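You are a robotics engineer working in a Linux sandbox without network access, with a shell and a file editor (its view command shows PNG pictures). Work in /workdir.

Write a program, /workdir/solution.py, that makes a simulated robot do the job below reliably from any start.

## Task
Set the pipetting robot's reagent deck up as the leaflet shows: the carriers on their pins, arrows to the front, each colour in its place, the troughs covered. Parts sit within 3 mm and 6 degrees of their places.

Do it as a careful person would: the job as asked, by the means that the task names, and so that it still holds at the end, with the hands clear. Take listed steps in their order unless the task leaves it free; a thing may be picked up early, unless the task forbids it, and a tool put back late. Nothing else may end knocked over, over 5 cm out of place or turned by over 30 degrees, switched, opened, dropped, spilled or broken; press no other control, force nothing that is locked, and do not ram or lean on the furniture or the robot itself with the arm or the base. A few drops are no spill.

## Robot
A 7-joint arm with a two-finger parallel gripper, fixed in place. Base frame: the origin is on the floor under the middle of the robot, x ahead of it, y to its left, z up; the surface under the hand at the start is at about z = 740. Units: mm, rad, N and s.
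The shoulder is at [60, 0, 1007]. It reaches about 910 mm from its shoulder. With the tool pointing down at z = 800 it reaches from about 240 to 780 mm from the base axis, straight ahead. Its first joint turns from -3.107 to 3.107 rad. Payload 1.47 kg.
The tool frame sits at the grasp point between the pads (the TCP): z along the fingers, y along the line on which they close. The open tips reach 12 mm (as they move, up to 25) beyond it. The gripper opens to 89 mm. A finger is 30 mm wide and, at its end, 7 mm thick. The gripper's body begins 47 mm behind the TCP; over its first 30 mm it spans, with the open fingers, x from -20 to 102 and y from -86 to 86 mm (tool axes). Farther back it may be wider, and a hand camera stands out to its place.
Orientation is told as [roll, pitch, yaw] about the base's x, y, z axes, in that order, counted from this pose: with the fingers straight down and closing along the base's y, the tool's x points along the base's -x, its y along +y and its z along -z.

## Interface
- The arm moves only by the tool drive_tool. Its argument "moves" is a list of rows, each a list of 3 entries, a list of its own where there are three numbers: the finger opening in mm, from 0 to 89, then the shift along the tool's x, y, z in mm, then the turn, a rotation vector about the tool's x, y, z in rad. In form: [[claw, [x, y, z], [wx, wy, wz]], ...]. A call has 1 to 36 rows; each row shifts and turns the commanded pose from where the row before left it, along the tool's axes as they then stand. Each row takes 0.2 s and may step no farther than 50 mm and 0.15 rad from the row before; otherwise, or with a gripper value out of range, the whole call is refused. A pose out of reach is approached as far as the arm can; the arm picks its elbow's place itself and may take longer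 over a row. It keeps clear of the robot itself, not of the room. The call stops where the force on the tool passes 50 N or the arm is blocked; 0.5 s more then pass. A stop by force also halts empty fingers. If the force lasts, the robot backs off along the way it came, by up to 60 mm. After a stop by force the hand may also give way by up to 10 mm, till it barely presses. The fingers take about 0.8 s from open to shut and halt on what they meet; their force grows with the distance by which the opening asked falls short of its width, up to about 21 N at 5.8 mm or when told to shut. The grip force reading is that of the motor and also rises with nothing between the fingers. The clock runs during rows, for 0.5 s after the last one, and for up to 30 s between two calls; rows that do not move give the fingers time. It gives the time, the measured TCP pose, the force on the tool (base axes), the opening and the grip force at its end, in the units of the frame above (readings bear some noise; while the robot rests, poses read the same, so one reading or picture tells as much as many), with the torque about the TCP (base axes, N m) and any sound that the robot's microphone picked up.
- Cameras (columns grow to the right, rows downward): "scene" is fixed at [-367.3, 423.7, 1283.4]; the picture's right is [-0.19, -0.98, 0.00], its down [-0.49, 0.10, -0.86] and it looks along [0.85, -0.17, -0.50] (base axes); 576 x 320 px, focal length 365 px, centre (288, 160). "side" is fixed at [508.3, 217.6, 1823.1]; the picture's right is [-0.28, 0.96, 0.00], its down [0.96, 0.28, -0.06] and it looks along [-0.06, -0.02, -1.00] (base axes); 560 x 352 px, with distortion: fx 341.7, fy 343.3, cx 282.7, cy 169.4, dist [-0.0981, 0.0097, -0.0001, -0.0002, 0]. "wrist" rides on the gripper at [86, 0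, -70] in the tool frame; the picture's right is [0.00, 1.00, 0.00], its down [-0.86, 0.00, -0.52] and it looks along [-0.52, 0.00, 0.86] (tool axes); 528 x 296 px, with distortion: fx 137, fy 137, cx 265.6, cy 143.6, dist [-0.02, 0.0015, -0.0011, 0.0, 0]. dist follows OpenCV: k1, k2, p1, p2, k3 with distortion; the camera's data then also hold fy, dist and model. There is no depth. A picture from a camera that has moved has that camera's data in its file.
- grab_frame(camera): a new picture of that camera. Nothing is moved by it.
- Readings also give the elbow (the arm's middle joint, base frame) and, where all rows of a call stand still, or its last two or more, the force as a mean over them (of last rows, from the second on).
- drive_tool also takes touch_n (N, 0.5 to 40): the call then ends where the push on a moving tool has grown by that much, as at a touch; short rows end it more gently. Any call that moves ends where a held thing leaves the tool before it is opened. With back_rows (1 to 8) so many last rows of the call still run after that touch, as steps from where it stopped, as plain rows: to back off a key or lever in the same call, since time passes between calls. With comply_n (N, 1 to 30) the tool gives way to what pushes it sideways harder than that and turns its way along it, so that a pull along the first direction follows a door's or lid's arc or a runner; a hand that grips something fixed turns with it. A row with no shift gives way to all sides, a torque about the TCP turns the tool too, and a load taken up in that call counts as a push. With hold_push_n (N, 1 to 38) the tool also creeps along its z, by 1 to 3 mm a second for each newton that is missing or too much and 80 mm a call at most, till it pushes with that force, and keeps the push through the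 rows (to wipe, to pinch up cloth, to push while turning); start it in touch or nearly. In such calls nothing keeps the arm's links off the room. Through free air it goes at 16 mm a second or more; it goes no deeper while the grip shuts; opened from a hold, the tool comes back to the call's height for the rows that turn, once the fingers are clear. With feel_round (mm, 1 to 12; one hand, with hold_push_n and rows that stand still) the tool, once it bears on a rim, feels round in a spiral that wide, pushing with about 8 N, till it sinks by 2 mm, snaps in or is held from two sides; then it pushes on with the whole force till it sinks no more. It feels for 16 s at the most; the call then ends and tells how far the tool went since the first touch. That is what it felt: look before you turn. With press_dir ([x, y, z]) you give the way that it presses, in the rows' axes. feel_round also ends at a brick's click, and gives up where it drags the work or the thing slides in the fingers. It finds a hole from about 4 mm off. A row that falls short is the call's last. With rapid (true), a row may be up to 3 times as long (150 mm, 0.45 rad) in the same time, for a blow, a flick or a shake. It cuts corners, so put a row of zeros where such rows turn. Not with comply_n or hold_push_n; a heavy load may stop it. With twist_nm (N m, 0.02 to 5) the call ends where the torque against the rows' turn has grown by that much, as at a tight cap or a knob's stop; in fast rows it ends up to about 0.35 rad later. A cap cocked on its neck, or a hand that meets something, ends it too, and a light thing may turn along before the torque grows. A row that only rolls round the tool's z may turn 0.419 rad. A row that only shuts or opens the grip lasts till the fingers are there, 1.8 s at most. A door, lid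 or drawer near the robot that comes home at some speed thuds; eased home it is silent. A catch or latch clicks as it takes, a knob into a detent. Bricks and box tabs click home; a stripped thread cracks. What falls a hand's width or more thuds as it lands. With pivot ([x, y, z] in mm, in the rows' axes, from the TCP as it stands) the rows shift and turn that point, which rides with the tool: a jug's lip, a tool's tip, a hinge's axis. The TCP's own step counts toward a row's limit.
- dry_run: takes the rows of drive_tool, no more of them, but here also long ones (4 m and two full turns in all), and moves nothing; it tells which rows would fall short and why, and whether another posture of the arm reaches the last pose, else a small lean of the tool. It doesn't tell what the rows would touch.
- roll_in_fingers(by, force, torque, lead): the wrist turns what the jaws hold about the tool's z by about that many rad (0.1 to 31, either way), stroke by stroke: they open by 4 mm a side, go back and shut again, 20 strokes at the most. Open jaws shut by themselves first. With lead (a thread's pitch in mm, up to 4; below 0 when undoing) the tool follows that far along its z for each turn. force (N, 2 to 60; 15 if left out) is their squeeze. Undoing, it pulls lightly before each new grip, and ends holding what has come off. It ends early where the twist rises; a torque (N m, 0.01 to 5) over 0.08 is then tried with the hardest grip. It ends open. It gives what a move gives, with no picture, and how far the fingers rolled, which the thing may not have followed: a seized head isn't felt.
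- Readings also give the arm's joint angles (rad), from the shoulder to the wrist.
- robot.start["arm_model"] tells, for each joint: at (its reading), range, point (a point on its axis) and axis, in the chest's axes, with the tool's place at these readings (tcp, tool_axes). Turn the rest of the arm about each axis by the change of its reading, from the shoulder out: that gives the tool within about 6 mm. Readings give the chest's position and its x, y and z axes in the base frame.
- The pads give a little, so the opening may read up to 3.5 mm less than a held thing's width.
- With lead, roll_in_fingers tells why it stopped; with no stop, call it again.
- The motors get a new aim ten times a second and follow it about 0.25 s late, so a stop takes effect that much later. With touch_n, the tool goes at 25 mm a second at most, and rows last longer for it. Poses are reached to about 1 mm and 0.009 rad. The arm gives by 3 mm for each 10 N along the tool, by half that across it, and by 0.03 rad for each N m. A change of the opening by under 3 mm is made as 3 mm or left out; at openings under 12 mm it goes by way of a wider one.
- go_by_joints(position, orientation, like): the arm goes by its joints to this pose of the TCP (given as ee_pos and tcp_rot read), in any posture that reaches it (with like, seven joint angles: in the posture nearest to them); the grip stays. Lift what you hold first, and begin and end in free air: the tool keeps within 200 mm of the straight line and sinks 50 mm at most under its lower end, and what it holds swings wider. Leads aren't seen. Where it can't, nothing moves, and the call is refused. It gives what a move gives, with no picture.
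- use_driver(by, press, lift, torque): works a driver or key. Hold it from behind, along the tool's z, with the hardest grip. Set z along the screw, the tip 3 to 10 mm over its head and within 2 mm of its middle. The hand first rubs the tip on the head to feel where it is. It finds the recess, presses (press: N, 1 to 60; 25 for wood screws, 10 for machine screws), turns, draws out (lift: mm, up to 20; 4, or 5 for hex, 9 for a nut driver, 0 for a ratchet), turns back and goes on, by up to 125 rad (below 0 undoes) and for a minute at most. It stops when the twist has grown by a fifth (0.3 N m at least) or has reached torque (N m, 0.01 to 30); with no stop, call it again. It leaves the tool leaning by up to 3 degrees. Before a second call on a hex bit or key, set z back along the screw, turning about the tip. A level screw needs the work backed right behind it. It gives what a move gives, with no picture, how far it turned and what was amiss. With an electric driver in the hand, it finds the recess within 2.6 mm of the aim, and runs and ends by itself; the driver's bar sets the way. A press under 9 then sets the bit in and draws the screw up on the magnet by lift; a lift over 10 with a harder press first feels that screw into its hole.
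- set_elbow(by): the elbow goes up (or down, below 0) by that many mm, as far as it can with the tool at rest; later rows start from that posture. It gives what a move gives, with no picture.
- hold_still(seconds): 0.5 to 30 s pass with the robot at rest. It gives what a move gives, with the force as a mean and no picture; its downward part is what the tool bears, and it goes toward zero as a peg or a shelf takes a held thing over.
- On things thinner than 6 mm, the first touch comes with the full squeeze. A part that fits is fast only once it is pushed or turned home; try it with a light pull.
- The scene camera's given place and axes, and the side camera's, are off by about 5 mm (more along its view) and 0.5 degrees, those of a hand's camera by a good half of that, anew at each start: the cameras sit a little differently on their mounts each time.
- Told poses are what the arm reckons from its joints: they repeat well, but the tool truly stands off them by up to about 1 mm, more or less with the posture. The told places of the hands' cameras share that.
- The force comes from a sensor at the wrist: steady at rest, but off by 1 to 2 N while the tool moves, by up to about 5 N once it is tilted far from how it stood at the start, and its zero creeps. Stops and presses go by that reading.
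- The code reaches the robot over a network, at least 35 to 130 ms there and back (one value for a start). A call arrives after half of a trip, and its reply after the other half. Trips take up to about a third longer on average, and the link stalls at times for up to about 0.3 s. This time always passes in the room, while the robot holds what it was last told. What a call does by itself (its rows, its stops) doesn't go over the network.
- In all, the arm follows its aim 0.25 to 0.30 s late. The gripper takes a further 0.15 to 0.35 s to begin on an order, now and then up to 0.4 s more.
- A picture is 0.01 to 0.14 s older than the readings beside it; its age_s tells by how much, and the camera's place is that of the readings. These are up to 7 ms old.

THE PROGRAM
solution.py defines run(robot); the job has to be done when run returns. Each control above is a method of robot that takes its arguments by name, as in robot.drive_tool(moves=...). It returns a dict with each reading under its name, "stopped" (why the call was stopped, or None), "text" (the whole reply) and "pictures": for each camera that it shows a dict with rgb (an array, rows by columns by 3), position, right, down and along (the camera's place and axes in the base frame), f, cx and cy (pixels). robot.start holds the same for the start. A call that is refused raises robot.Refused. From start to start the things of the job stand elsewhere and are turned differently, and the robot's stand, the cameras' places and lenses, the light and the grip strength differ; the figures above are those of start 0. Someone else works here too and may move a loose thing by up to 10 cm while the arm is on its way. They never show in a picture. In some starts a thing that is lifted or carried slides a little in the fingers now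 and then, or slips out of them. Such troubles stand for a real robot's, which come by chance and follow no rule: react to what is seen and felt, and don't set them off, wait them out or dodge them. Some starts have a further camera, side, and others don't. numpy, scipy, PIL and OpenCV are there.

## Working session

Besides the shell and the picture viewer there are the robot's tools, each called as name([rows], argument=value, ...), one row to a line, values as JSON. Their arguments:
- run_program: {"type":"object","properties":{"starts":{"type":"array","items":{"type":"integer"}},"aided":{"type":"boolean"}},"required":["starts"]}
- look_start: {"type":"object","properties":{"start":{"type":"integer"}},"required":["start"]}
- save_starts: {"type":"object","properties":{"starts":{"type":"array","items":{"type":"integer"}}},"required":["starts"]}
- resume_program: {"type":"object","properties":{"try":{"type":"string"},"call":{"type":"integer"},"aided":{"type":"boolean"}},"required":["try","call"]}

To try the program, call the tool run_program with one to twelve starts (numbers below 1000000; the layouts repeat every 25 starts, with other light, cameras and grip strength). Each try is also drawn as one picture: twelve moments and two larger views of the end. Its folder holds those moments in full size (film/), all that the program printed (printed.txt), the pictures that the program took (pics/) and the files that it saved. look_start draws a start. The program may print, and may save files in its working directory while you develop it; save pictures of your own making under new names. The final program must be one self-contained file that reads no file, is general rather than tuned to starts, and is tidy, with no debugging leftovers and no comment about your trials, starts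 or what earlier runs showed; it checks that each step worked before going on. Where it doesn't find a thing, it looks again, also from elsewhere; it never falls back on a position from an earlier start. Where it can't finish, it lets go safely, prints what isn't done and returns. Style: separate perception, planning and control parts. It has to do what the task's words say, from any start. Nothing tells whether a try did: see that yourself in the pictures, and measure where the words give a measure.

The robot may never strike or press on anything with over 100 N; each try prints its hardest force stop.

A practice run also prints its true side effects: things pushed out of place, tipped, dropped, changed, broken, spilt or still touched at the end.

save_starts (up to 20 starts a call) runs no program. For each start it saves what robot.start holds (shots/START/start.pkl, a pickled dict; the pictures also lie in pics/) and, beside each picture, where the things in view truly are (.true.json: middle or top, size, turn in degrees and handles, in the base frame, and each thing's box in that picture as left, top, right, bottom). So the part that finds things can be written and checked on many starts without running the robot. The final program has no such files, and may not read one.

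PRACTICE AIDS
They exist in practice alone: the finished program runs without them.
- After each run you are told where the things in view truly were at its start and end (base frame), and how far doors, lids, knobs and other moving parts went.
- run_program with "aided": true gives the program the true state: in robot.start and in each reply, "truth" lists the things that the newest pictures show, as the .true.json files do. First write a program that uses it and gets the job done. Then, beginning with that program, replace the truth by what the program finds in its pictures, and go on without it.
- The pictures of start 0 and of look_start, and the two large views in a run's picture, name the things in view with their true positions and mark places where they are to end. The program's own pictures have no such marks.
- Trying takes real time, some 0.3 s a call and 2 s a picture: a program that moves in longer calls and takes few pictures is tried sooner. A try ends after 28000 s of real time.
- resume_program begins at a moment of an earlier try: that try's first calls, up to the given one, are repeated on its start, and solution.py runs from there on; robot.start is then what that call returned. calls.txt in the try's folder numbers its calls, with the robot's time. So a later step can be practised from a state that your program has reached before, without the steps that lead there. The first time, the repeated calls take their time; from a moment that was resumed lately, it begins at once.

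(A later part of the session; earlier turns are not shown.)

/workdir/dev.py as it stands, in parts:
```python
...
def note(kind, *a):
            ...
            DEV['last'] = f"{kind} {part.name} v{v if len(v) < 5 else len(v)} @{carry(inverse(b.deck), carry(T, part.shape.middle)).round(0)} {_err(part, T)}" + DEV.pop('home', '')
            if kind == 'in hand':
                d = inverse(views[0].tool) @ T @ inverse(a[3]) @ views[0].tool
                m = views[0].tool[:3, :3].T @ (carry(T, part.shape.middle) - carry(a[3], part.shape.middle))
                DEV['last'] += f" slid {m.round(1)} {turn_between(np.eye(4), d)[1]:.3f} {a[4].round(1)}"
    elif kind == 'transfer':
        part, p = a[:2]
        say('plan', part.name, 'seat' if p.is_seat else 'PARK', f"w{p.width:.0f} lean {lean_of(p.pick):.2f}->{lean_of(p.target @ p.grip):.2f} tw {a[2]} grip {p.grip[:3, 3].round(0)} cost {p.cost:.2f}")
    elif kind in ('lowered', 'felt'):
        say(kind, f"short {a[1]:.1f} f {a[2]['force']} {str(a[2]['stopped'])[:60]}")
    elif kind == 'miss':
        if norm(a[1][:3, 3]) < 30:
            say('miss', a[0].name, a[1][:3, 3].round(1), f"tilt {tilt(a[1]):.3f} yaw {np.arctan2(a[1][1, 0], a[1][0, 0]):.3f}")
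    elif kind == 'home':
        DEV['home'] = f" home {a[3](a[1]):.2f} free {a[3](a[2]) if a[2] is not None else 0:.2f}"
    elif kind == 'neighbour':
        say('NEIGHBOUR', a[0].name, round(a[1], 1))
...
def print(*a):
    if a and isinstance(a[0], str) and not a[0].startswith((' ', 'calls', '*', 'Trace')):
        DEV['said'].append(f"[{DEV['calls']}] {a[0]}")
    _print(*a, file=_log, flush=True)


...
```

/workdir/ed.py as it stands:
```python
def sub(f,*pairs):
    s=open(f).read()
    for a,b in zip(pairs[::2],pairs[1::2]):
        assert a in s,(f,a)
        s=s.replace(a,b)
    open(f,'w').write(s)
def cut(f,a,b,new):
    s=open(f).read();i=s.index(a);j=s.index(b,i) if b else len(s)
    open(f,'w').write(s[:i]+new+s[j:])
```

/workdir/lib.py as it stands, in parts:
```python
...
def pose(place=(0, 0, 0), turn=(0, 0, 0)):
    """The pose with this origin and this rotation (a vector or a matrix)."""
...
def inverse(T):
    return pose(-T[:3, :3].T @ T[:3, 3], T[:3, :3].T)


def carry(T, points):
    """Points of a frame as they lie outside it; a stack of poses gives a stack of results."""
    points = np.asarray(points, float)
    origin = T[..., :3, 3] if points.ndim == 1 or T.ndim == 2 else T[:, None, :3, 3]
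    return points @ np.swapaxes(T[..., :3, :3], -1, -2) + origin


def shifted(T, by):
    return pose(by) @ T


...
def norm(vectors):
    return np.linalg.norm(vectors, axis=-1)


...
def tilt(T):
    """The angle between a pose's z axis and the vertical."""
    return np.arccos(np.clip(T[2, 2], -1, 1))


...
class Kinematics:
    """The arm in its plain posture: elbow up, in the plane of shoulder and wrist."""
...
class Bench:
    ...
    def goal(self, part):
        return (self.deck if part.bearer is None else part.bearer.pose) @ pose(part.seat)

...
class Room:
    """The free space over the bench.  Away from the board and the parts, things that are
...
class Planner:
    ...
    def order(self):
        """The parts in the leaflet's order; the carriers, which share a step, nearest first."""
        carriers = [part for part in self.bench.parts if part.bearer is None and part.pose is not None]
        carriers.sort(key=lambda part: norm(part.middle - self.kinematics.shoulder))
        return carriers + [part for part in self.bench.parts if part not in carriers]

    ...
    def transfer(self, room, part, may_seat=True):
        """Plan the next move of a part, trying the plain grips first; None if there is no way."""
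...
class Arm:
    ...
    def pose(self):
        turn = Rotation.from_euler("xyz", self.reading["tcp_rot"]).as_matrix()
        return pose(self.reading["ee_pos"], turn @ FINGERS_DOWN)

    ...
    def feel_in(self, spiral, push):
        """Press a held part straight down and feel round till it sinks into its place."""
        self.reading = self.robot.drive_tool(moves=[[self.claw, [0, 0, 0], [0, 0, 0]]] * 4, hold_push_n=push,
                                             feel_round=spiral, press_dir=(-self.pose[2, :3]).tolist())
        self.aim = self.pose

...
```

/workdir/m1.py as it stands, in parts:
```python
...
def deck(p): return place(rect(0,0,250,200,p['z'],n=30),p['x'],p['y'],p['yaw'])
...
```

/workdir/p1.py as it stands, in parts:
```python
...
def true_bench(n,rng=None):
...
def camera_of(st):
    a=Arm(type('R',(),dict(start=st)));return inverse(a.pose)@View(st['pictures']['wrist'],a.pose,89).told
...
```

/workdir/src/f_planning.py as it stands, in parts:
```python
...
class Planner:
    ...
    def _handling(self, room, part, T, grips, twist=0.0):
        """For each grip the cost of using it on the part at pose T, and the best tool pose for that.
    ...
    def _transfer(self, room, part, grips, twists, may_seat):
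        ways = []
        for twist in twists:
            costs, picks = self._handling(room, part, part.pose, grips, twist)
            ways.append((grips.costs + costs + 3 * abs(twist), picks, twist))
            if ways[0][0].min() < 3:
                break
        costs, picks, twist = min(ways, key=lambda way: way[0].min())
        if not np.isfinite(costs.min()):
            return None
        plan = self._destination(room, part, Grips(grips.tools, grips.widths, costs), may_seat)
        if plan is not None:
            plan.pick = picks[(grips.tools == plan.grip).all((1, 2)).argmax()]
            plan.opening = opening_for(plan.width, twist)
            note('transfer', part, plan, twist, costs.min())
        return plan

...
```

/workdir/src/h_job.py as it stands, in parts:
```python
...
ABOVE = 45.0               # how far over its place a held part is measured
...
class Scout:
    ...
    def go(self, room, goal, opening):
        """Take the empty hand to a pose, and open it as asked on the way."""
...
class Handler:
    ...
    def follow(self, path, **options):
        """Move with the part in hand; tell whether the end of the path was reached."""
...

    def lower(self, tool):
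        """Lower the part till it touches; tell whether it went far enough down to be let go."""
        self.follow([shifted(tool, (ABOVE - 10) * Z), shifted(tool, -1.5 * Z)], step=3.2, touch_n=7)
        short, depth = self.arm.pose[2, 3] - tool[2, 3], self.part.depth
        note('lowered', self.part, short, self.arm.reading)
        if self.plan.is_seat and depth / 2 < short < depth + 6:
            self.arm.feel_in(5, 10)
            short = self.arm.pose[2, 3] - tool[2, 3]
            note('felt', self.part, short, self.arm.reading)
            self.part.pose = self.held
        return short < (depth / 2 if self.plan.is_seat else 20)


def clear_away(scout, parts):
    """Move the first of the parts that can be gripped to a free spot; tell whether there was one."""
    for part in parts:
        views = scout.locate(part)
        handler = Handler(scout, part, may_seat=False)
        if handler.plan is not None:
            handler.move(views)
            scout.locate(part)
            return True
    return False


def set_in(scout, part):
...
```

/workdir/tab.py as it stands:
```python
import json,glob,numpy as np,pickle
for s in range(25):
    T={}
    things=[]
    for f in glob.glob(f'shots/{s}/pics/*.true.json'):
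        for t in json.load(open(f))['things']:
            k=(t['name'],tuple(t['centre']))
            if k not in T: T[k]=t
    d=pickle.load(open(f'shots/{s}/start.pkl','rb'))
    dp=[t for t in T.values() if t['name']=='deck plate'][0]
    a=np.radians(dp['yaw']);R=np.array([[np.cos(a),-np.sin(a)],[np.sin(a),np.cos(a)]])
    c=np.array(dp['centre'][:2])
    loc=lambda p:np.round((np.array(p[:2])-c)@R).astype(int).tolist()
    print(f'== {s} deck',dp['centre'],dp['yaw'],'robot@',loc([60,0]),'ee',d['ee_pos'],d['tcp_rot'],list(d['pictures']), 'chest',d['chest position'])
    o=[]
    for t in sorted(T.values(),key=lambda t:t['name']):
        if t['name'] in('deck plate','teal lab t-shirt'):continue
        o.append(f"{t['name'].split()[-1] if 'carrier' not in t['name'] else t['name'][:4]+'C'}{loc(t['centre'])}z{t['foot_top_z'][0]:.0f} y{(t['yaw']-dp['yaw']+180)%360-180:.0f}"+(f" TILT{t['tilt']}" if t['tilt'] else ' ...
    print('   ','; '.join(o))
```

resume_program(try="016_start216", call=68)

```text
start 216: the program ran to its end; ended at 171 s after 3 calls; force stops 0; side effects: deck tips is still touched; picture: runs/017_start216/film.png
truly, at the start (base frame, mm): deck plate middle [491.0, 251.0, 761.0], turned -45.0 degrees; trough carrier middle [233.0, 509.0, 758.0], turned -45.0 degrees; vial carrier middle [289.0, 454.0, 758.0], turned -45.0 degrees; tip carrier middle [351.0, 391.0, 758.0], turned -45.0 degrees; reagent trough middle [665.0, 177.0, 768.0], turned -45.0 degrees; trough lid middle [658.0, 46.0, 759.0], turned -176.0 degrees; reagent trough middle [707.0, 134.0, 768.0], turned -45.0 degrees; trough lid middle [724.0, -110.0, 757.0], turned -88.0 degrees; dye vial middle [433.0, 63.0, 769.0], turned -134.0 degrees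; dye vial middle [885.0, 115.0, 769.0], turned -79.0 degrees; dye vial middle [626.0, -93.0, 777.0], turned -2.0 degrees; dye vial middle [675.0, -30.0, 777.0], turned -30.0 degrees; pipette tip rack middle [764.0, -53.0, 771.0], turned 48.0 degrees; used tip cup middle [855.0, 7.0, 771.0], turned -117.0 degrees; deck kit board middle [481.0, 240.0, 752.0], turned -45.0 degrees; deck leaflet middle [686.0, 460.0, 873.0], turned -36.0 degrees
truly, at the end (base frame, mm): deck plate middle [491.0, 251.0, 761.0], turned -45.0 degrees; trough carrier middle [233.0, 509.0, 758.0], turned -45.0 degrees; vial carrier middle [289.0, 454.0, 758.0], turned -45.0 degrees; tip carrier middle [550.0, 193.0, 773.0], turned -45.0 degrees; reagent trough middle [665.0, 177.0, 768.0], turned -45.0 degrees; trough lid middle [658.0, 46.0, 759.0], turned -176.0 degrees; reagent trough middle [707.0, 134.0, 768.0], turned -45.0 degrees; trough lid middle [724.0, -110.0, 757.0], turned -88.0 degrees; dye vial middle [433.0, 63.0, 769.0], turned -134.0 degrees; dye vial middle [885.0, 115.0, 769.0], turned -79.0 degrees; dye vial middle [627.0, -93.0, 777.0], turned -2.0 degrees; dye vial middle [675.0, -30.0, 777.0], turned -30.0 degrees; pipette tip rack middle [764.0, -53.0, 771.0], turned 48.0 degrees; used tip cup middle [855.0, 7.0, 771.0], turned -117.0 degrees; deck kit board middle [481.0, 240.0, 752.0], turned -45.0 degrees; deck leaflet middle [686.0, 460.0, 873.0], turned -36.0 degrees
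time_s: 166.5
ee_pos: [549.8, 192.9, 799.4]
tcp_rot: [0.002, 0.0, -2.355]
force: [0.3, 0.1, -1.4]
wrist_torque: [-0.01, 0.06, 0.01]
gripper_width: 55.5
finger_force: 27.7
joint angles: [0.581, 0.428, -0.216, 2.005, 0.133, 0.721, -0.503]
elbow: [206.9, 83.0, 1252.1]
joints allow a turn about the tool's z of: [4.189, -3.316]
chest position: [-0.1, -0.2, 1007.0]
chest axes: [[1.0, 0.0, 0.0], [0.0, 1.0, 0.0], [0.0, 0.0, 1.0]]
stopped in row 14: the force on the tool changed by as much as was asked; 
False [  0.1   0.1 -10.2] [0.6, 0.2, -0.9] [-0.02, 0.08, 0.01] stopped in row 6: the force on the tool changed by as much as was asked; the commanded pose now lies on the row's line, as far along as the tool got
False [  0.1   0.1 -10.2] [0.5, 0.1, 0.0] [0.06, -0.03, 0.02] stopped in row 3: the force on the tool changed by as much as was asked; the commanded pose now lies on the row's line, as far along as the tool got
False [  0.    0.1 -10.2] [0.4, 0.1, -1.0] [-0.01, 0.06, 0.01] stopped in row 3: the force on the tool changed by as much as was asked; the commanded pose now lies on the row's line, as far along as the tool got
```

resume_program(try="016_start222", call=111)

```text
start 222: the program ran to its end; ended at 276 s after 3 calls; force stops 0; side effects: deck troughs is still touched; picture: runs/018_start222/film.png
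truly, at the start (base frame, mm): deck plate middle [425.0, -70.0, 761.0], turned -90.0 degrees; trough carrier middle [425.0, 295.0, 758.0], turned -90.0 degrees; vial carrier middle [425.0, 217.0, 758.0], turned -90.0 degrees; tip carrier middle [425.0, 128.0, 758.0], turned -90.0 degrees; reagent trough middle [495.0, -245.0, 768.0], turned -90.0 degrees; trough lid middle [452.0, -466.0, 759.0], turned -179.0 degrees; reagent trough middle [503.0, -382.0, 768.0], turned -84.0 degrees; trough lid middle [379.0, -330.0, 759.0], turned -31.0 degrees; dye vial middle [323.0, -435.0, 777.0], turned 73.0 degrees; dye vial middle [251.0, -186.0, 769.0], turned -44.0 degrees; dye vial middle [283.0, -342.0, 777.0], turned -10.0 degrees; dye vial middle [252.0, -145.0, 769.0], turned 119.0 degrees; pipette tip rack middle [640.0, -368.0, 763.0], turned -148.0 degrees; used tip cup middle [531.0, -470.0, 775.0], turned 109.0 degrees; deck kit board middle [410.0, -70.0, 752.0], turned -90.0 degrees; draining peg middle [311.0, -610.0, 793.0], turned -90.0 degrees
truly, at the end (base frame, mm): deck plate middle [425.0, -70.0, 761.0], turned -90.0 degrees; trough carrier middle [425.0, 12.0, 773.0], turned -90.0 degrees; vial carrier middle [425.0, -70.0, 773.0], turned -90.0 degrees; tip carrier middle [425.0, -152.0, 773.0], turned -90.0 degrees; reagent trough middle [495.0, -245.0, 768.0], turned -90.0 degrees; trough lid middle [452.0, -466.0, 759.0], turned -179.0 degrees; reagent trough middle [503.0, -382.0, 768.0], turned -84.0 degrees; trough lid middle [379.0, -330.0, 759.0], turned -31.0 degrees; dye vial middle [323.0, -435.0, 777.0], turned 73.0 degrees; dye vial middle [251.0, -186.0, 769.0], turned -44.0 degrees; dye vial middle [283.0, -342.0, 777.0],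 turned -10.0 degrees; dye vial middle [252.0, -145.0, 769.0], turned 119.0 degrees; pipette tip rack middle [640.0, -368.0, 763.0], turned -148.0 degrees; used tip cup middle [531.0, -470.0, 775.0], turned 109.0 degrees; deck kit board middle [410.0, -70.0, 752.0], turned -90.0 degrees; deck leaflet middle [686.0, -86.0, 873.0], turned -93.0 degrees
time_s: 271.6
ee_pos: [425.8, 12.4, 800.6]
tcp_rot: [0.0, 0.0, 3.14]
force: [-1.9, -0.2, 0.5]
wrist_torque: [0.02, -0.13, 0.0]
gripper_width: 40.0
finger_force: 27.3
joint angles: [0.272, -0.019, -0.239, 2.62, -0.009, 0.543, 0.042]
elbow: [106.9, -0.1, 1300.8]
joints allow a turn about the tool's z of: [2.967, -2.967]
chest position: [0.0, -0.1, 1007.0]
chest axes: [[1.0, 0.0, 0.0], [0.0, 1.0, 0.0], [0.0, 0.0, 1.0]]
stopped in row 14: the force on the tool changed by as much as was asked; the co
False [ -0.4  -0.4 -10.4] [0.3, -0.1, 0.2] [0.02, -0.03, -0.01] stopped in row 6: the force on the tool changed by as much as was asked; the commanded pose now lies on the row's line, as far along as the tool got
False [ -0.6  -0.5 -10.4] [-0.7, 0.1, -0.4] [0.01, -0.14, 0.0] stopped in row 2: the force on the tool changed by as much as was asked; the commanded pose now lies on the row's line, as far along as the tool got
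False [ -0.4  -0.5 -10.4] [-0.7, 0.0, -0.1] [0.02, -0.16, 0.0] stopped in row 3: the force on the tool changed by as much as was asked; the commanded pose now lies on the row's line, as far along as the tool got
```

resume_program(try="016_start215", call=121)

```text
start 215: the program ran to its end; ended at 304 s after 3 calls; force stops 0; side effects: deck trough0 is still touched; picture: runs/019_start215/film.png
truly, at the start (base frame, mm): deck plate middle [456.0, 216.0, 761.0], turned -45.0 degrees; trough carrier middle [212.0, 529.0, 758.0], turned 144.0 degrees; vial carrier middle [253.0, 419.0, 758.0], turned -45.0 degrees; tip carrier middle [316.0, 356.0, 758.0], turned -45.0 degrees; reagent trough middle [629.0, 141.0, 768.0], turned -45.0 degrees; trough lid middle [784.0, -22.0, 759.0], turned 15.0 degrees; reagent trough middle [734.0, 59.0, 768.0], turned 32.0 degrees; trough lid middle [791.0, 114.0, 751.0], turned 57.0 degrees; dye vial middle [782.0, 201.0, 769.0], turned -44.0 degrees; dye vial middle [735.0, 173.0, 769.0], turned -101.0 degrees; dye vial middle [380.0, 99.0, 777.0], turned 154.0 degrees; dye vial middle [532.0, -111.0, 769.0], turned -154.0 degrees; pipette tip rack middle [732.0, -83.0, 771.0], turned -112.0 degrees; used tip cup middle [615.0, -38.0, 775.0], turned -111.0 degrees; deck kit board middle [445.0, 205.0, 752.0], turned -45.0 degrees; draining peg middle [757.0, -247.0, 793.0], turned -45.0 degrees
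truly, at the end (base frame, mm): deck plate middle [456.0, 216.0, 761.0], turned -45.0 degrees; trough carrier middle [398.0, 274.0, 773.0], turned -45.0 degrees; vial carrier middle [456.0, 216.0, 773.0], turned -45.0 degrees; tip carrier middle [514.0, 158.0, 773.0], turned -45.0 degrees; reagent trough middle [374.0, 249.0, 788.0], turned -45.0 degrees; trough lid middle [784.0, -22.0, 759.0], turned 15.0 degrees; reagent trough middle [734.0, 59.0, 768.0], turned 32.0 degrees; trough lid middle [791.0, 114.0, 751.0], turned 57.0 degrees; dye vial middle [782.0, 201.0, 769.0], turned -44.0 degrees; dye vial middle [735.0, 173.0, 769.0], turned -101.0 degrees; dye vial middle [380.0, 99.0, 777.0], turned 154.0 degrees; dye vial middle [532.0, -111.0, 769.0], turned -154.0 degrees; pipette tip rack middle [732.0, -83.0, 771.0], turned -112.0 degrees; used tip cup middle [615.0, -38.0, 775.0], turned -111.0 degrees; deck kit board middle [445.0, 205.0, 752.0], turned -45.0 degrees; deck leaflet middle [639.0, 430.0, 873.0], turned -51.0 degrees
time_s: 299.8
ee_pos: [373.1, 248.7, 830.2]
tcp_rot: [-0.002, 0.005, -2.358]
force: [-0.2, -0.6, -0.3]
wrist_torque: [-0.03, 0.1, -0.01]
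gripper_width: 27.9
finger_force: 20.0
joint angles: [0.602, -0.003, 0.07, 2.487, 0.003, 0.653, -0.115]
elbow: [99.9, 32.0, 1300.0]
joints allow a turn about the tool's z of: [3.142, -2.793]
chest position: [0.2, -0.1, 1007.0]
chest axes: [[1.0, 0.0, 0.0], [0.0, 1.0, 0.0], [0.0, 0.0, 1.0]]
stopped in row 14: the force on the tool changed by as much as was asked
True [  0.    0.1 -12.8] [-0.8, -1.2, 4.3] [-0.04, 0.16, -0.02] None
False [  0.2   0.3 -13. ] [0.1, -0.4, 0.6] [0.05, 0.05, 0.0] stopped in row 3: the force on the tool changed by as much as was asked; the commanded pose now lies on the row's line, as far along as the tool got
False [  0.2   0.3 -13. ] [0.5, -0.4, 0.6] [0.06, 0.07, 0.0] stopped in row 3: the force on the tool changed by as much as was asked; the commanded pose now lies on the row's line, as far along as the tool got
```

```bash
cd /workdir && cp -r src src_016 && cat ed.py && cat p6.py && cat p7.py && python3 tab.py 2>&1 | cut -c1-260 | head -60
```

```text
def sub(f,*pairs):
    s=open(f).read()
    for a,b in zip(pairs[::2],pairs[1::2]):
        assert a in s,(f,a)
        s=s.replace(a,b)
    open(f,'w').write(s)
def cut(f,a,b,new):
    s=open(f).read();i=s.index(a);j=s.index(b,i) if b else len(s)
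    open(f,'w').write(s[:i]+new+s[j:])
from rl import *
from p1 import camera_of
from p2 import chain
L=Log('013_start226');b=L.b;st=L.d['start']
pl=Planner(Kinematics(st),b,camera_of(st))
e=L.event('find',125)[0];p,V=L.at(e);p.pose=e['T'];chain(pl,b,p)
e=L.event('find',15)[0];p,V=L.at(e);p.pose=e['T']
for q in b.parts[1:3]: q.pose=b.goal(q);q.is_seated=True
chain(pl,b,p)
for v in (38,57,60):
    e=L.event('find',v)[0];p,V=L.at(e);T=b._best_fit(p,V,p.middle,130,1);print(v,error(p,T,L.truth(v))[:3])
from p2 import *
for n,spots in ((5,[(-365,0,0),(-381,-17,177),(-406,46,-178),(-444,6,173),(-365,0,180),(-400,0,15),(-400,0,-15),(-365,80,0),(-365,-80,0)]),(1,[(-365,0,0),(-406,46,-178),(-444,6,173),(-400,0,15),(-400,0,-15)])):
    for x,y,a in spots:
        st,b=true_bench(n);pl=Planner(Kinematics(st),b,camera_of(st))
        for q in b.parts[1:3]: q.pose=b.goal(q);q.is_seated=True
        p=b.parts[0];p.pose=settle(p.shape,(b.deck@pose((x,y,0),Z*np.radians(a)))[None],b.floor)[0]
        print('==',n,x,y,a,round(norm((p.middle-pl.kinematics.shoulder)[:2])));chain(pl,b,p)
== 0 deck [421.0, 251.0, 761.0] -45.0 robot@ [-78, -433] ee [262.4, 407.8, 1091.1] [0.0, 0.0, 0.0] ['scene', 'wrist', 'side'] chest [-0.1, 0.1, 1006.9]
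    board[0, -16]z740 y0; vial[387, 1]z748 y13; vial[272, 224]z740 y-3; vial[59, -140]z748 y108; vial[418, 81]z740 y-143; rack[358, 83]z748 y165; trough[173, 57]z748 y-90; trough[235, 69]z748 y0; tip C[-198, 0]z748 y0; trouC[-365, 0]z748 y0; lid[388, -74]z748 
== 1 deck [475.0, 380.0, 761.0] -90.0 robot@ [380, -415] ee [417.8, 159.2, 1059.1] [0.0, -0.002, 0.002] ['scene', 'wrist', 'side'] chest [0.2, -0.1, 1007.0]
    board[0, -15]z740 y0; peg[540, -66]z746 y0; vial[174, -139]z748 y53; vial[107, -178]z740 y84; vial[439, -20]z736 y-93 TILT89; vial[359, -161]z740 y-106; rack[282, 222]z740 y73; trough[188, 56]z748 y-103; trough[292, 69]z748 y78; tip C[-198, 0]z748 y0; trou
== 2 deck [421.0, 322.0, 761.0] -45.0 robot@ [-28, -483] ee [451.2, 252.9, 1074.6] [-0.002, 0.0, 0.005] ['scene', 'wrist', 'side'] chest [-0.0, 0.1, 1007.0]
    board[0, -16]z740 y0; leaflet[35, 286]z740 y-2; vial[240, -72]z748 y140; vial[88, -161]z740 y121; vial[400, 1]z748 y98; vial[302, -145]z748 y-177; rack[337, 140]z740 y46 TILT9; trough[163, 87]z748 y-24; trough[235, 69]z748 y0; tip C[-198, 0]z748 y0; trouC[
== 3 deck [409.0, 384.0, 761.0] -46.0 robot@ [34, -518] ee [461.7, 32.3, 1052.0] [-0.001, 0.0, -0.002] ['scene', 'wrist', 'side'] chest [-0.1, 0.0, 1007.0]
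    peg[544, -90]z746 y1; peg[543, -42]z746 y1; vial[46, -140]z748 y134; vial[297, 183]z740 y-171; vial[220, -34]z748 y-26; vial[106, -126]z748 y-42; rack[400, -61]z748 y175; trough[176, 70]z748 y0; trough[236, 70]z748 y0; tip C[-198, 1]z748 y0; trouC[-364, 1]
== 4 deck [456.0, 286.0, 761.0] -45.0 robot@ [-78, -482] ee [409.9, 205.1, 1082.6] [0.002, 0.0, 0.002] ['scene', 'wrist', 'side'] chest [0.0, -0.0, 1007.0]
    board[-1, -15]z740 y0; leaflet[1, 257]z740 y-2; vial[266, 240]z740 y-68; vial[249, 11]z748 y52; vial[90, -173]z740 y115; vial[249, 156]z740 y-113; rack[325, 70]z748 y0; trough[163, 88]z748 y-173; trough[235, 71]z748 y0; tip C[-198, 0]z748 y0; trouC[-381, 4
== 5 deck [375.0, 380.0, 761.0] -90.0 robot@ [380, -315] ee [457.8, 69.7, 987.6] [0.0, 0.0, 0.0] ['scene', 'wrist', 'side'] chest [-0.2, 0.0, 1007.1]
    peg[540, -66]z746 y0; peg[540, -114]z746 y0; vial[159, -17]z748 y119; vial[17, -163]z740 y-97; vial[380, 14]z748 y-131; vial[219, -180]z740 y-160; rack[287, 187]z740 y-49; trough[177, 85]z748 y6; trough[235, 70]z748 y0; tip C[-198, 0]z748 y0; trouC[-365, 0
== 6 deck [425.0, 330.0, 761.0] -90.0 robot@ [330, -365] ee [437.3, 306.6, 1007.5] [0.0, 0.0, 0.0] ['scene', 'wrist', 'side'] chest [0.0, 0.1, 1007.1]
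    board[0, -15]z740 y0; leaflet[9, 269]z740 y5; vial[356, -129]z748 y34; vial[214, 128]z740 y-19; vial[377, -81]z748 y-118; vial[393, -174]z740 y29; rack[285, 278]z740 y7; trough[175, 70]z748 y0; trough[287, 75]z748 y93; tip C[-212, 34]z748 y-172; trouC[-365
== 7 deck [425.0, -70.0, 761.0] -90.0 robot@ [-70, -365] ee [399.9, 67.4, 1057.2] [0.0, 0.0, 0.0] ['scene', 'wrist', 'side'] chest [0.0, -0.0, 1006.9]
    board[0, -15]z740 y0; leaflet[29, 245]z740 y0; vial[256, 5]z748 y62; vial[419, 5]z740 y-25; vial[223, -173]z740 y-125; vial[302, 109]z748 y-8; rack[424, 76]z740 y156 TILT11; trough[175, 70]z748 y0; trough[243, 81]z748 y-112; tip C[-198, 0]z748 y0; trouC[-3
== 8 deck [385.0, 357.0, 761.0] -45.0 robot@ [23, -482] ee [197.8, 433.5, 1002.4] [0.0, 0.0, 0.0] ['scene', 'wrist', 'side'] chest [-0.2, 0.0, 1007.0]
    board[1, -15]z740 y0; leaflet[-22, 282]z740 y-3; vial[98, -161]z740 y-113; vial[305, -59]z748 y170; vial[264, 163]z740 y-124; vial[421, -86]z740 y132; rack[376, 44]z748 y88; trough[175, 71]z748 y0; trough[235, 70]z748 y0; tip C[-203, 32]z748 y173; trouC[-3
== 9 deck [491.0, 251.0, 761.0] -45.0 robot@ [-127, -482] ee [443.4, 132.2, 1019.5] [0.0, 0.0, 0.002] ['scene', 'wrist', 'side'] chest [-0.2, 0.2, 1007.0]
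    board[1, -15]z740 y0; leaflet[-6, 274]z740 y3; vial[407, -103]z748 y112; vial[289, 149]z740 y-126; vial[356, -136]z748 y54; vial[242, -148]z748 y-95; rack[298, 81]z748 y-63; trough[175, 71]z748 y0; trough[235, 70]z748 y0; tip C[-210, 36]z748 y-8; trouC[-37
== 10 deck [385.0, 286.0, 761.0] -45.0 robot@ [-28, -432] ee [265.6, 419.5, 1021.7] [0.0, 0.0, 0.0] ['scene', 'wrist', 'side'] chest [-0.1, 0.1, 1007.1]
    board[0, -14]z740 y0; leaflet[-19, 286]z740 y-3; vial[392, -79]z748 y22; vial[371, -141]z748 y-46; vial[278, -15]z748 y-162; vial[326, -173]z740 y-14; rack[305, 195]z740 y-59; trough[157, 79]z748 y-6; trough[235, 71]z748 y0; tip C[-198, 0]z748 y0; trouC[-3
== 11 deck [456.0, 286.0, 761.0] -45.0 robot@ [-78, -482] ee [234.9, 306.7, 1090.7] [0.0, 0.0, 0.0] ['scene', 'wrist', 'side'] chest [0.1, 0.1, 1007.0]
    board[-1, -15]z740 y0; vial[32, -128]z748 y-140; vial[373, -43]z748 y49; vial[375, 216]z740 y5; vial[347, 74]z748 y-65; rack[373, -136]z748 y30; trough[175, 70]z748 y0; trough[235, 71]z748 y0; tip C[-170, 25]z748 y3; trouC[-365, 0]z748 y0; lid[200, -59]z74
== 12 deck [491.0, 322.0, 761.0] -45.0 robot@ [-77, -532] ee [444.3, -130.1, 997.8] [0.0, 0.0, 0.0] ['scene', 'wrist', 'side'] chest [0.1, -0.2, 1007.0]
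    peg[541, -114]z746 y0; peg[541, -66]z746 y0; vial[400, 100]z748 y17; vial[140, -143]z748 y-121; vial[401, 29]z748 y88; vial[353, -179]z740 y158; rack[337, 144]z740 y39 TILT8; trough[176, 70]z748 y0; trough[258, 70]z748 y159; tip C[-198, 0]z748 y0; trouC[-3
== 13 deck [425.0, -170.0, 761.0] -90.0 robot@ [-170, -365] ee [160.2, -410.4, 992.5] [0.0, 0.0, 0.0] ['scene', 'wrist', 'side'] chest [0.1, 0.0, 1006.9]
    peg[540, -114]z746 y0; peg[540, -66]z746 y0; vial[404, 76]z748 y-34; vial[93, -171]z740 y-84; vial[404, -114]z748 y58; vial[248, -178]z740 y58; rack[370, 175]z740 y154; trough[175, 70]z748 y0; trough[286, 72]z748 y179; tip C[-191, 39]z748 y2; trouC[-365, 0
== 14 deck [491.0, 180.0, 761.0] -45.0 robot@ [-177, -432] ee [441.0, -155.0, 1041.4] [0.002, 0.0, 0.0] ['scene', 'wrist', 'side'] chest [-0.0, 0.1, 1007.3]
    board[0, -14]z740 y0; vial[182, -81]z748 y32; vial[403, 24]z748 y-1; vial[343, -50]z748 y-175; vial[154, -181]z740 y-29; rack[284, 177]z740 y-96; trough[175, 71]z748 y0; trough[235, 71]z748 y0; tip C[-194, 28]z748 y167; trouC[-365, 0]z748 y0; lid[280, -24]
== 15 deck [456.0, 216.0, 761.0] -45.0 robot@ [-127, -433] ee [428.6, -174.1, 1052.5] [0.0, 0.0, -0.002] ['scene', 'wrist', 'side'] chest [-0.2, 0.1, 1007.0]
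    peg[540, -115]z746 y0; vial[241, 220]z740 y1; vial[228, 167]z740 y-56; vial[29, -136]z748 y-161; vial[285, -177]z740 y-109; rack[407, -16]z748 y-67; trough[175, 69]z748 y0; trough[308, 86]z748 y77; tip C[-198, 0]z748 y0; trouC[-394, 49]z748 y-171; lid[400,
== 16 deck [491.0, 251.0, 761.0] -45.0 robot@ [-127, -482] ee [427.0, -194.0, 1005.9] [0.0, 0.0, 0.0] ['scene', 'wrist', 'side'] chest [0.2, 0.1, 1007.1]
    peg[540, -113]z746 y0; vial[92, -174]z740 y-89; vial[375, 182]z740 y-34; vial[339, -148]z748 y43; vial[329, -69]z748 y15; rack[408, -22]z748 y93; trough[175, 71]z748 y0; trough[235, 70]z748 y0; tip C[-198, 0]z748 y0; trouC[-365, 0]z748 y0; lid[263, -27]z74
== 17 deck [421.0, 392.0, 761.0] -45.0 robot@ [22, -532] ee [461.2, 38.1, 1071.9] [0.0, -0.002, 0.0] ['scene', 'wrist', 'side'] chest [-0.1, -0.1, 1007.0]
    peg[540, -114]z746 y0; peg[540, -66]z746 y0; vial[-89, -175]z740 y-110; vial[155, -86]z748 y-139; vial[236, -27]z748 y-54; vial[76, -158]z740 y-179; rack[296, 256]z740 y69; trough[175, 70]z748 y0; trough[279, 71]z748 y26; tip C[-198, 0]z748 y0; trouC[-444,
== 18 deck [425.0, -170.0, 761.0] -90.0 robot@ [-170, -365] ee [399.6, -330.2, 1076.7] [0.0, 0.0, 0.002] ['scene', 'wrist', 'side'] chest [-0.1, 0.0, 1006.9]
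    board[0, -15]z740 y0; leaflet[31, 254]z740 y-6; vial[142, -169]z740 y-78; vial[160, -9]z748 y9; vial[328, -147]z748 y125; vial[346, 64]z748 y-29; rack[368, 187]z740 y-177; trough[175, 70]z748 y0; trough[235, 70]z748 y0; tip C[-198, 0]z748 y0; trouC[-365, 0
== 19 deck [421.0, 322.0, 761.0] -45.0 robot@ [-28, -483] ee [450.9, 286.5, 1015.4] [-0.004, 0.0, 0.0] ['scene', 'wrist', 'side'] chest [-0.1, -0.0, 1007.0]
    board[0, -16]z740 y0; leaflet[21, 271]z740 y-9; vial[295, 81]z748 y-126; vial[252, 18]z748 y2; vial[287, 11]z748 y-64; vial[406, -85]z748 y-79; rack[384, 76]z748 y-137; trough[175, 81]z748 y-105; trough[235, 69]z748 y0; tip C[-198, 0]z748 y0; trouC[-365, 0
== 20 deck [491.0, 180.0, 761.0] -45.0 robot@ [-177, -432] ee [368.7, 386.6, 1098.0] [-0.002, -0.002, 0.0] ['scene', 'wrist', 'side'] chest [-0.0, -0.1, 1007.1]
    leaflet[21, 261]z740 y-2; vial[74, -175]z740 y122; vial[374, -22]z748 y-141; vial[367, -128]z748 y-46; vial[420, -100]z740 y9; rack[352, 109]z748 y-5; trough[175, 71]z748 y0; trough[235, 71]z748 y0; tip C[-198, 0]z748 y0; trouC[-365, 0]z748 y0; lid[150, -1
== 21 deck [425.0, -120.0, 761.0] -90.0 robot@ [-120, -365] ee [359.4, -291.4, 1091.7] [0.0, -0.001, 0.0] ['scene', 'wrist', 'side'] chest [0.0, 0.2, 1007.1]
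    board[0, -15]z740 y0; vial[217, -16]z748 y-25; vial[358, -159]z740 y119; vial[439, -21]z738 y-90 TILT89; vial[119, -173]z740 y-72; rack[383, 91]z748 y6; trough[175, 70]z748 y0; trough[235, 70]z748 y0; tip C[-198, 0]z748 y0; trouC[-392, 38]z748 y-154; lid[2
== 22 deck [425.0, -70.0, 761.0] -90.0 robot@ [-70, -365] ee [454.8, -88.6, 1011.2] [0.0, -0.002, 0.002] ['scene', 'wrist', 'side'] chest [0.2, 0.2, 1007.1]
    board[0, -15]z740 y0; leaflet[15, 261]z740 y-3; vial[365, -102]z748 y164; vial[116, -174]z740 y47; vial[272, -142]z748 y80; vial[75, -173]z740 y-151; rack[298, 215]z740 y-58; trough[175, 70]z748 y0; trough[312, 78]z748 y6; tip C[-198, 0]z748 y0; trouC[-365
== 23 deck [425.0, 230.0, 761.0] -90.0 robot@ [230, -365] ee [477.8, 86.7, 998.8] [0.0, 0.0, 0.0] ['scene', 'wrist', 'side'] chest [-0.0, -0.0, 1006.9]
    board[0, -15]z740 y0; leaflet[12, 266]z740 y9; vial[282, -175]z740 y56; vial[-106, -180]z740 y-177; vial[403, -144]z748 y-20; vial[98, -175]z740 y124; rack[286, 261]z740 y127; trough[153, 65]z748 y-176; trough[235, 70]z748 y0; tip C[-198, 0]z748 y0; trouC[
== 24 deck [456.0, 216.0, 761.0] -45.0 robot@ [-127, -433] ee [255.1, 428.9, 1049.8] [0.0, 0.0, 0.0] ['scene', 'wrist', 'side'] chest [-0.1, -0.0, 1007.1]
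    board[0, -16]z740 y0; vial[259, -76]z748 y15; vial[274, 69]z748 y22; vial[375, 117]z748 y35; vial[332, 54]z748 y53; rack[419, 69]z740 y-87 TILT15; trough[175, 69]z748 y0; trough[226, 61]z748 y21; tip C[-198, 0]z748 y0; trouC[-382, -13]z748 y27; lid[175, -2
```

```bash
cd /workdir && python3 - <<'E'
from ed import *
sub('src/f_planning.py',
'''        for twist in twists:
            costs, picks = self._handling(room, part, part.pose, grips, twist)
''','''        for twist in twists:
            costs, picks = self._handling(room, part, part.pose, grips, twist)
            costs[abs(twist * grips.tools[:, 1, 1]) > 0.01] = np.inf    # gripped by its ends it would jam
''')
cut('src/h_job.py','    def lower(self, tool):','def clear_away','''    def lower(self, tool):
        """Lower the part till it bears; tell whether it went far enough down to be let go.

        A part that meets the chamfer of its place goes in at the next push.  On the rim the hand feels round.
        """
        def height():
            return self.arm.pose[2, 3] - tool[2, 3]

        depth = self.part.depth
        self.follow([shifted(tool, (ABOVE - 10) * Z), shifted(tool, -1.5 * Z)], step=3.2, touch_n=7)
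        note('lowered', self.part, height(), self.arm.reading)
        if not self.plan.is_seat:
            return height() < 20
        for force in (7, 10):
            if 2 < height() < depth + 6:
                self.follow([shifted(self.arm.aim, -(height() + 1.5) * Z)], step=3.2, touch_n=force)
                note('pushed', self.part, height(), self.arm.reading)
        if depth / 2 < height() < depth + 6:
            self.arm.feel_in(5, 10)
            note('felt', self.part, height(), self.arm.reading)
            self.part.pose = self.held
        return height() < depth / 2


''')
sub('dev.py',"('lowered', 'felt')","('lowered', 'felt', 'pushed')")
E
./build.sh lib; cat p1.py p2.py p3.py
```

```text
"""plan the whole job from the true layout"""
from ds import *
import lib,time,sys,json
np.set_printoptions(precision=2,suppress=True,linewidth=170)
def layout(n):
    st=pickle.load(open(f'shots/{n}/start.pkl','rb'));th={}
    for f in glob.glob(f'shots/{n}/**/*.true.json',recursive=True):
        j=json.load(open(f));j=j['things'] if isinstance(j,dict) and 'things' in j else j
        for t in j: th[t['name'],tuple(t['centre'])]=t
    return st,list(th.values())
def true_bench(n,rng=None):
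    st,th=layout(n);b=Bench();d=dict(truth=th);b._lay_deck(deck_truth(d))
    b.leaflet=b.deck@pose((15,170,0))
    lf=tr(d,'leaflet') or [t for t in th if 'leaflet' in t['name']]
    if lf:
        T=pose((*lf[0]['centre'][:2],740),Z*np.radians(lf[0]['yaw']));b.leaflet=T@pose((0,-96,0))
    if n+100 in ALL:
        dd=load(n+100);b.leaflet=truth_pose(tr(dd,'deck leaflet')[0])@pose((0,-96.5,0))
    pool={}
    for t in th: pool.setdefault(t['name'],[]).append(t)
    if rng is not None:
        for v in pool.values(): rng.shuffle(v)
    for p in b.parts:
        t=pool[kind(p.name)].pop(0);c=np.array(t['centre']);R=spin(Z*np.radians(t['yaw']))
        if t['tilt']>170: R=R@UPSIDE_DOWN
        elif t['tilt']>80: R=R@ON_SIDE[0]
        elif t['tilt']:
            x,y,_=carry(inverse(b.deck),c);out=min([(abs(x-410),X),(abs(y+150),-Y),(abs(y-120),Y)],key=lambda e:e[0])[1]
            R=spin(np.cross(Z,b.deck[:3,:3]@out)*np.radians(t['tilt']))@R
        T=shifted(R,c)@pose(-p.shape.middle);p.pose=settle(p.shape,T[None],b.floor)[0]
    return st,b
def camera_of(st):
    a=Arm(type('R',(),dict(start=st)));return inverse(a.pose)@View(st['pictures']['wrist'],a.pose,89).told
if __name__=='__main__':
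    info={}
    lib.note=lambda k,*a: info.__setitem__(k,a)
    for n in map(int,sys.argv[1:]):
        sys.stdout.flush()
        st,b=true_bench(n);pl=Planner(Kinematics(st),b,camera_of(st));print('==',n)
        for p in b.parts:
            for k in range(4):
                t0=time.time();room=Room(b,p);t1=time.time();plan=pl.transfer(room,p);t2=time.time()
                if plan is None: print('  NO PLAN',p.name);break
                put=plan.target@plan.grip
                held=np.vstack([hand_points(plan.width),carry(inverse(plan.grip),p.shape.corners)])
                r=pl.route(room,shifted(plan.pick,Z*60),shifted(put,Z*45),held);t3=time.time()
                v=pl.viewpoint(room,carry(p.pose,p.shape.corners),170,0,0);t4=time.time()
                _,_,tw,tk=info['transfer'];gc=plan.cost
                odd=not plan.is_seat or lean_of(plan.pick)>.01 or tk>.4 or r is None or v is None or tw
                if odd or len(sys.argv)==2:
                  print(f'  {p.name:24s} {"seat" if plan.is_seat else "PARK"} w{plan.width:.0f} lean {lean_of(plan.pick):.2f}->{lean_of(put):.2f} tw {tw} grip {plan.grip[:3,3]} take {tk:.2f} g {gc:.2f} {info["destination"][1][:4]} route {r and len(r)} view {v is not None} t {t1-t0:.1f} {t2-t1:.1f} {t3-t2:.1f} {t4-t3:.1f}')
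                p.pose=plan.target
                if plan.is_seat: break
"""plan odd cases from true layouts"""
from p1 import *
info={}
lib.note=lambda k,*a: info.__setitem__(k,a)
def chain(pl,b,p):
    for k in range(5):
        t0=time.time();room=Room(b,p);plan=pl.transfer(room,p);t2=time.time()
        if plan is None: print('  NO PLAN',p.name);break
        put=plan.target@plan.grip
        held=np.vstack([hand_points(plan.width),carry(inverse(plan.grip),p.shape.corners)])
        r=pl.route(room,shifted(plan.pick,Z*20),shifted(put,Z*45),held);t3=time.time()
        D=inverse(b.deck)
        print(f'  {p.name:14s} {"seat" if plan.is_seat else "PARK"} w{plan.width:.0f} lean {lean_of(plan.pick):.2f}->{lean_of(put):.2f} z {(D@plan.pick)[:2,2]} take {info["transfer"][3]:.2f} g {plan.cost:.2f} to {(D@plan.target)[:3,3].round(0)} tilt {tilt(plan.target):.2f} route {r and len(r)} t {t2-t0:.1f} {t3-t2:.1f}',flush=True)
        p.pose=plan.target
        if plan.is_seat: break
if __name__=='__main__':
  for n in map(int,sys.argv[1:]):
    for case in range(2):
        st,b=true_bench(n);pl=Planner(Kinematics(st),b,camera_of(st))
        for p in b.parts[:7]: p.pose=b.goal(p);p.is_seated=True
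        p=max(b.parts[7:11],key=lambda p:tilt(p.pose));print('==',n,case,carry(inverse(b.deck),p.middle).round(0),(inverse(b.deck)@p.pose)[:3,2])
        if case==1: p.pose=p.pose@pose(2*p.shape.middle,X*np.pi);print(' flipped')
        p.pose=pose(p.middle,Z*np.pi/2)@shifted(p.pose,-p.middle)
        chain(pl,b,p)
from p1 import *
for n in range(25):
    st,b=true_bench(n);K=Kinematics(st);D=inverse(b.deck);s=carry(D,K.shoulder)
    far=sorted(b.parts,key=lambda p:-norm((p.middle-K.shoulder)[:2]))[:2]
    print(n,'shoulder',s[:2].round(0),*[f"{p.name[:12]} d{norm((p.middle-K.shoulder)[:2]):.0f} @{carry(D,p.middle)[:2].round(0)} yaw {np.degrees(np.arctan2((D@p.pose)[1,0],(D@p.pose)[0,0])):.0f} t{np.degrees(tilt(p.pose)):.0f};" for p in far], 'near',min(round(norm((p.middle-K.shoulder)[:2])) for p in b.parts))
```

```bash
cd /workdir && export OMP_NUM_THREADS=1 OPENBLAS_NUM_THREADS=1 && cat > p8.py <<'E'
"""Monte Carlo: parts of layout j with the robot stand of layout i; plan the far parts"""
from p1 import *
info={}
lib.note=lambda k,*a: info.__setitem__(k,a)
rng=np.random.default_rng(int(sys.argv[1]));T0=time.time()
while time.time()-T0<float(sys.argv[2]):
    i,j=rng.integers(25,size=2)
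    st,b=true_bench(i);_,c=true_bench(j,rng);M=b.deck@inverse(c.deck);K=Kinematics(st)
    for p,q in zip(b.parts,c.parts): p.pose=M@q.pose
    b.leaflet=M@c.leaflet
    d=[norm((p.middle-K.shoulder)[:2]) for p in b.parts]
    if max(d)>880 or max(d)<760: continue
    pl=Planner(K,b,camera_of(st));out=[]
    for p in pl.order():
        dist=norm((p.middle-K.shoulder)[:2]);steps=''
        if dist>730:
            where=(carry(inverse(b.deck),p.middle).round(0),round(np.degrees(np.arctan2(*(inverse(b.deck)@p.pose)[1::-1,0]))),round(np.degrees(tilt(p.pose))))
            for k in range(5):
                plan=pl.transfer(Room(b,p),p)
                if plan is None: steps+='X';break
                steps+=('S' if plan.is_seat else 'P')+f'{plan.cost:.0f} ';p.pose=plan.target
                if plan.is_seat: break
            print(i,j,p.name,f'd{dist:.0f}',*where,steps,flush=True)
        p.pose=b.goal(p);p.is_seated=True
E
(python3 p8.py 1 520 > o8a.txt 2>&1 &) ; python3 p8.py 2 520 > o8b.txt 2>&1; sleep 20; cat o8a.txt o8b.txt | wc -l; cat o8a.txt o8b.txt | cut -d' ' -f1,2 | uniq | wc -l; grep -h "X" o8a.txt o8b.txt; echo; grep -h "P.*P" o8a.txt o8b.txt
```

```text
150
85
12 7 lid of the white trough d854 [300. 234.  12.] 141 0 X
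9 7 lid of the white trough d834 [300. 234.  12.] 141 0 X
3 7 lid of the white trough d798 [300. 234.  12.] 141 0 X
16 23 tip rack d850 [286. 261.  23.] 127 0 X
19 7 lid of the white trough d788 [300. 234.  12.] 141 0 X
15 23 tip rack d808 [286. 261.  23.] 127 0 X
13 7 lid of the white trough d761 [300. 234.  12.] 141 0 X
1 4 trough carrier d869 [-381.    4.   18.] 167 0 X
16 21 lid of the white trough d753 [300. 138.  20.] -114 35 X
```

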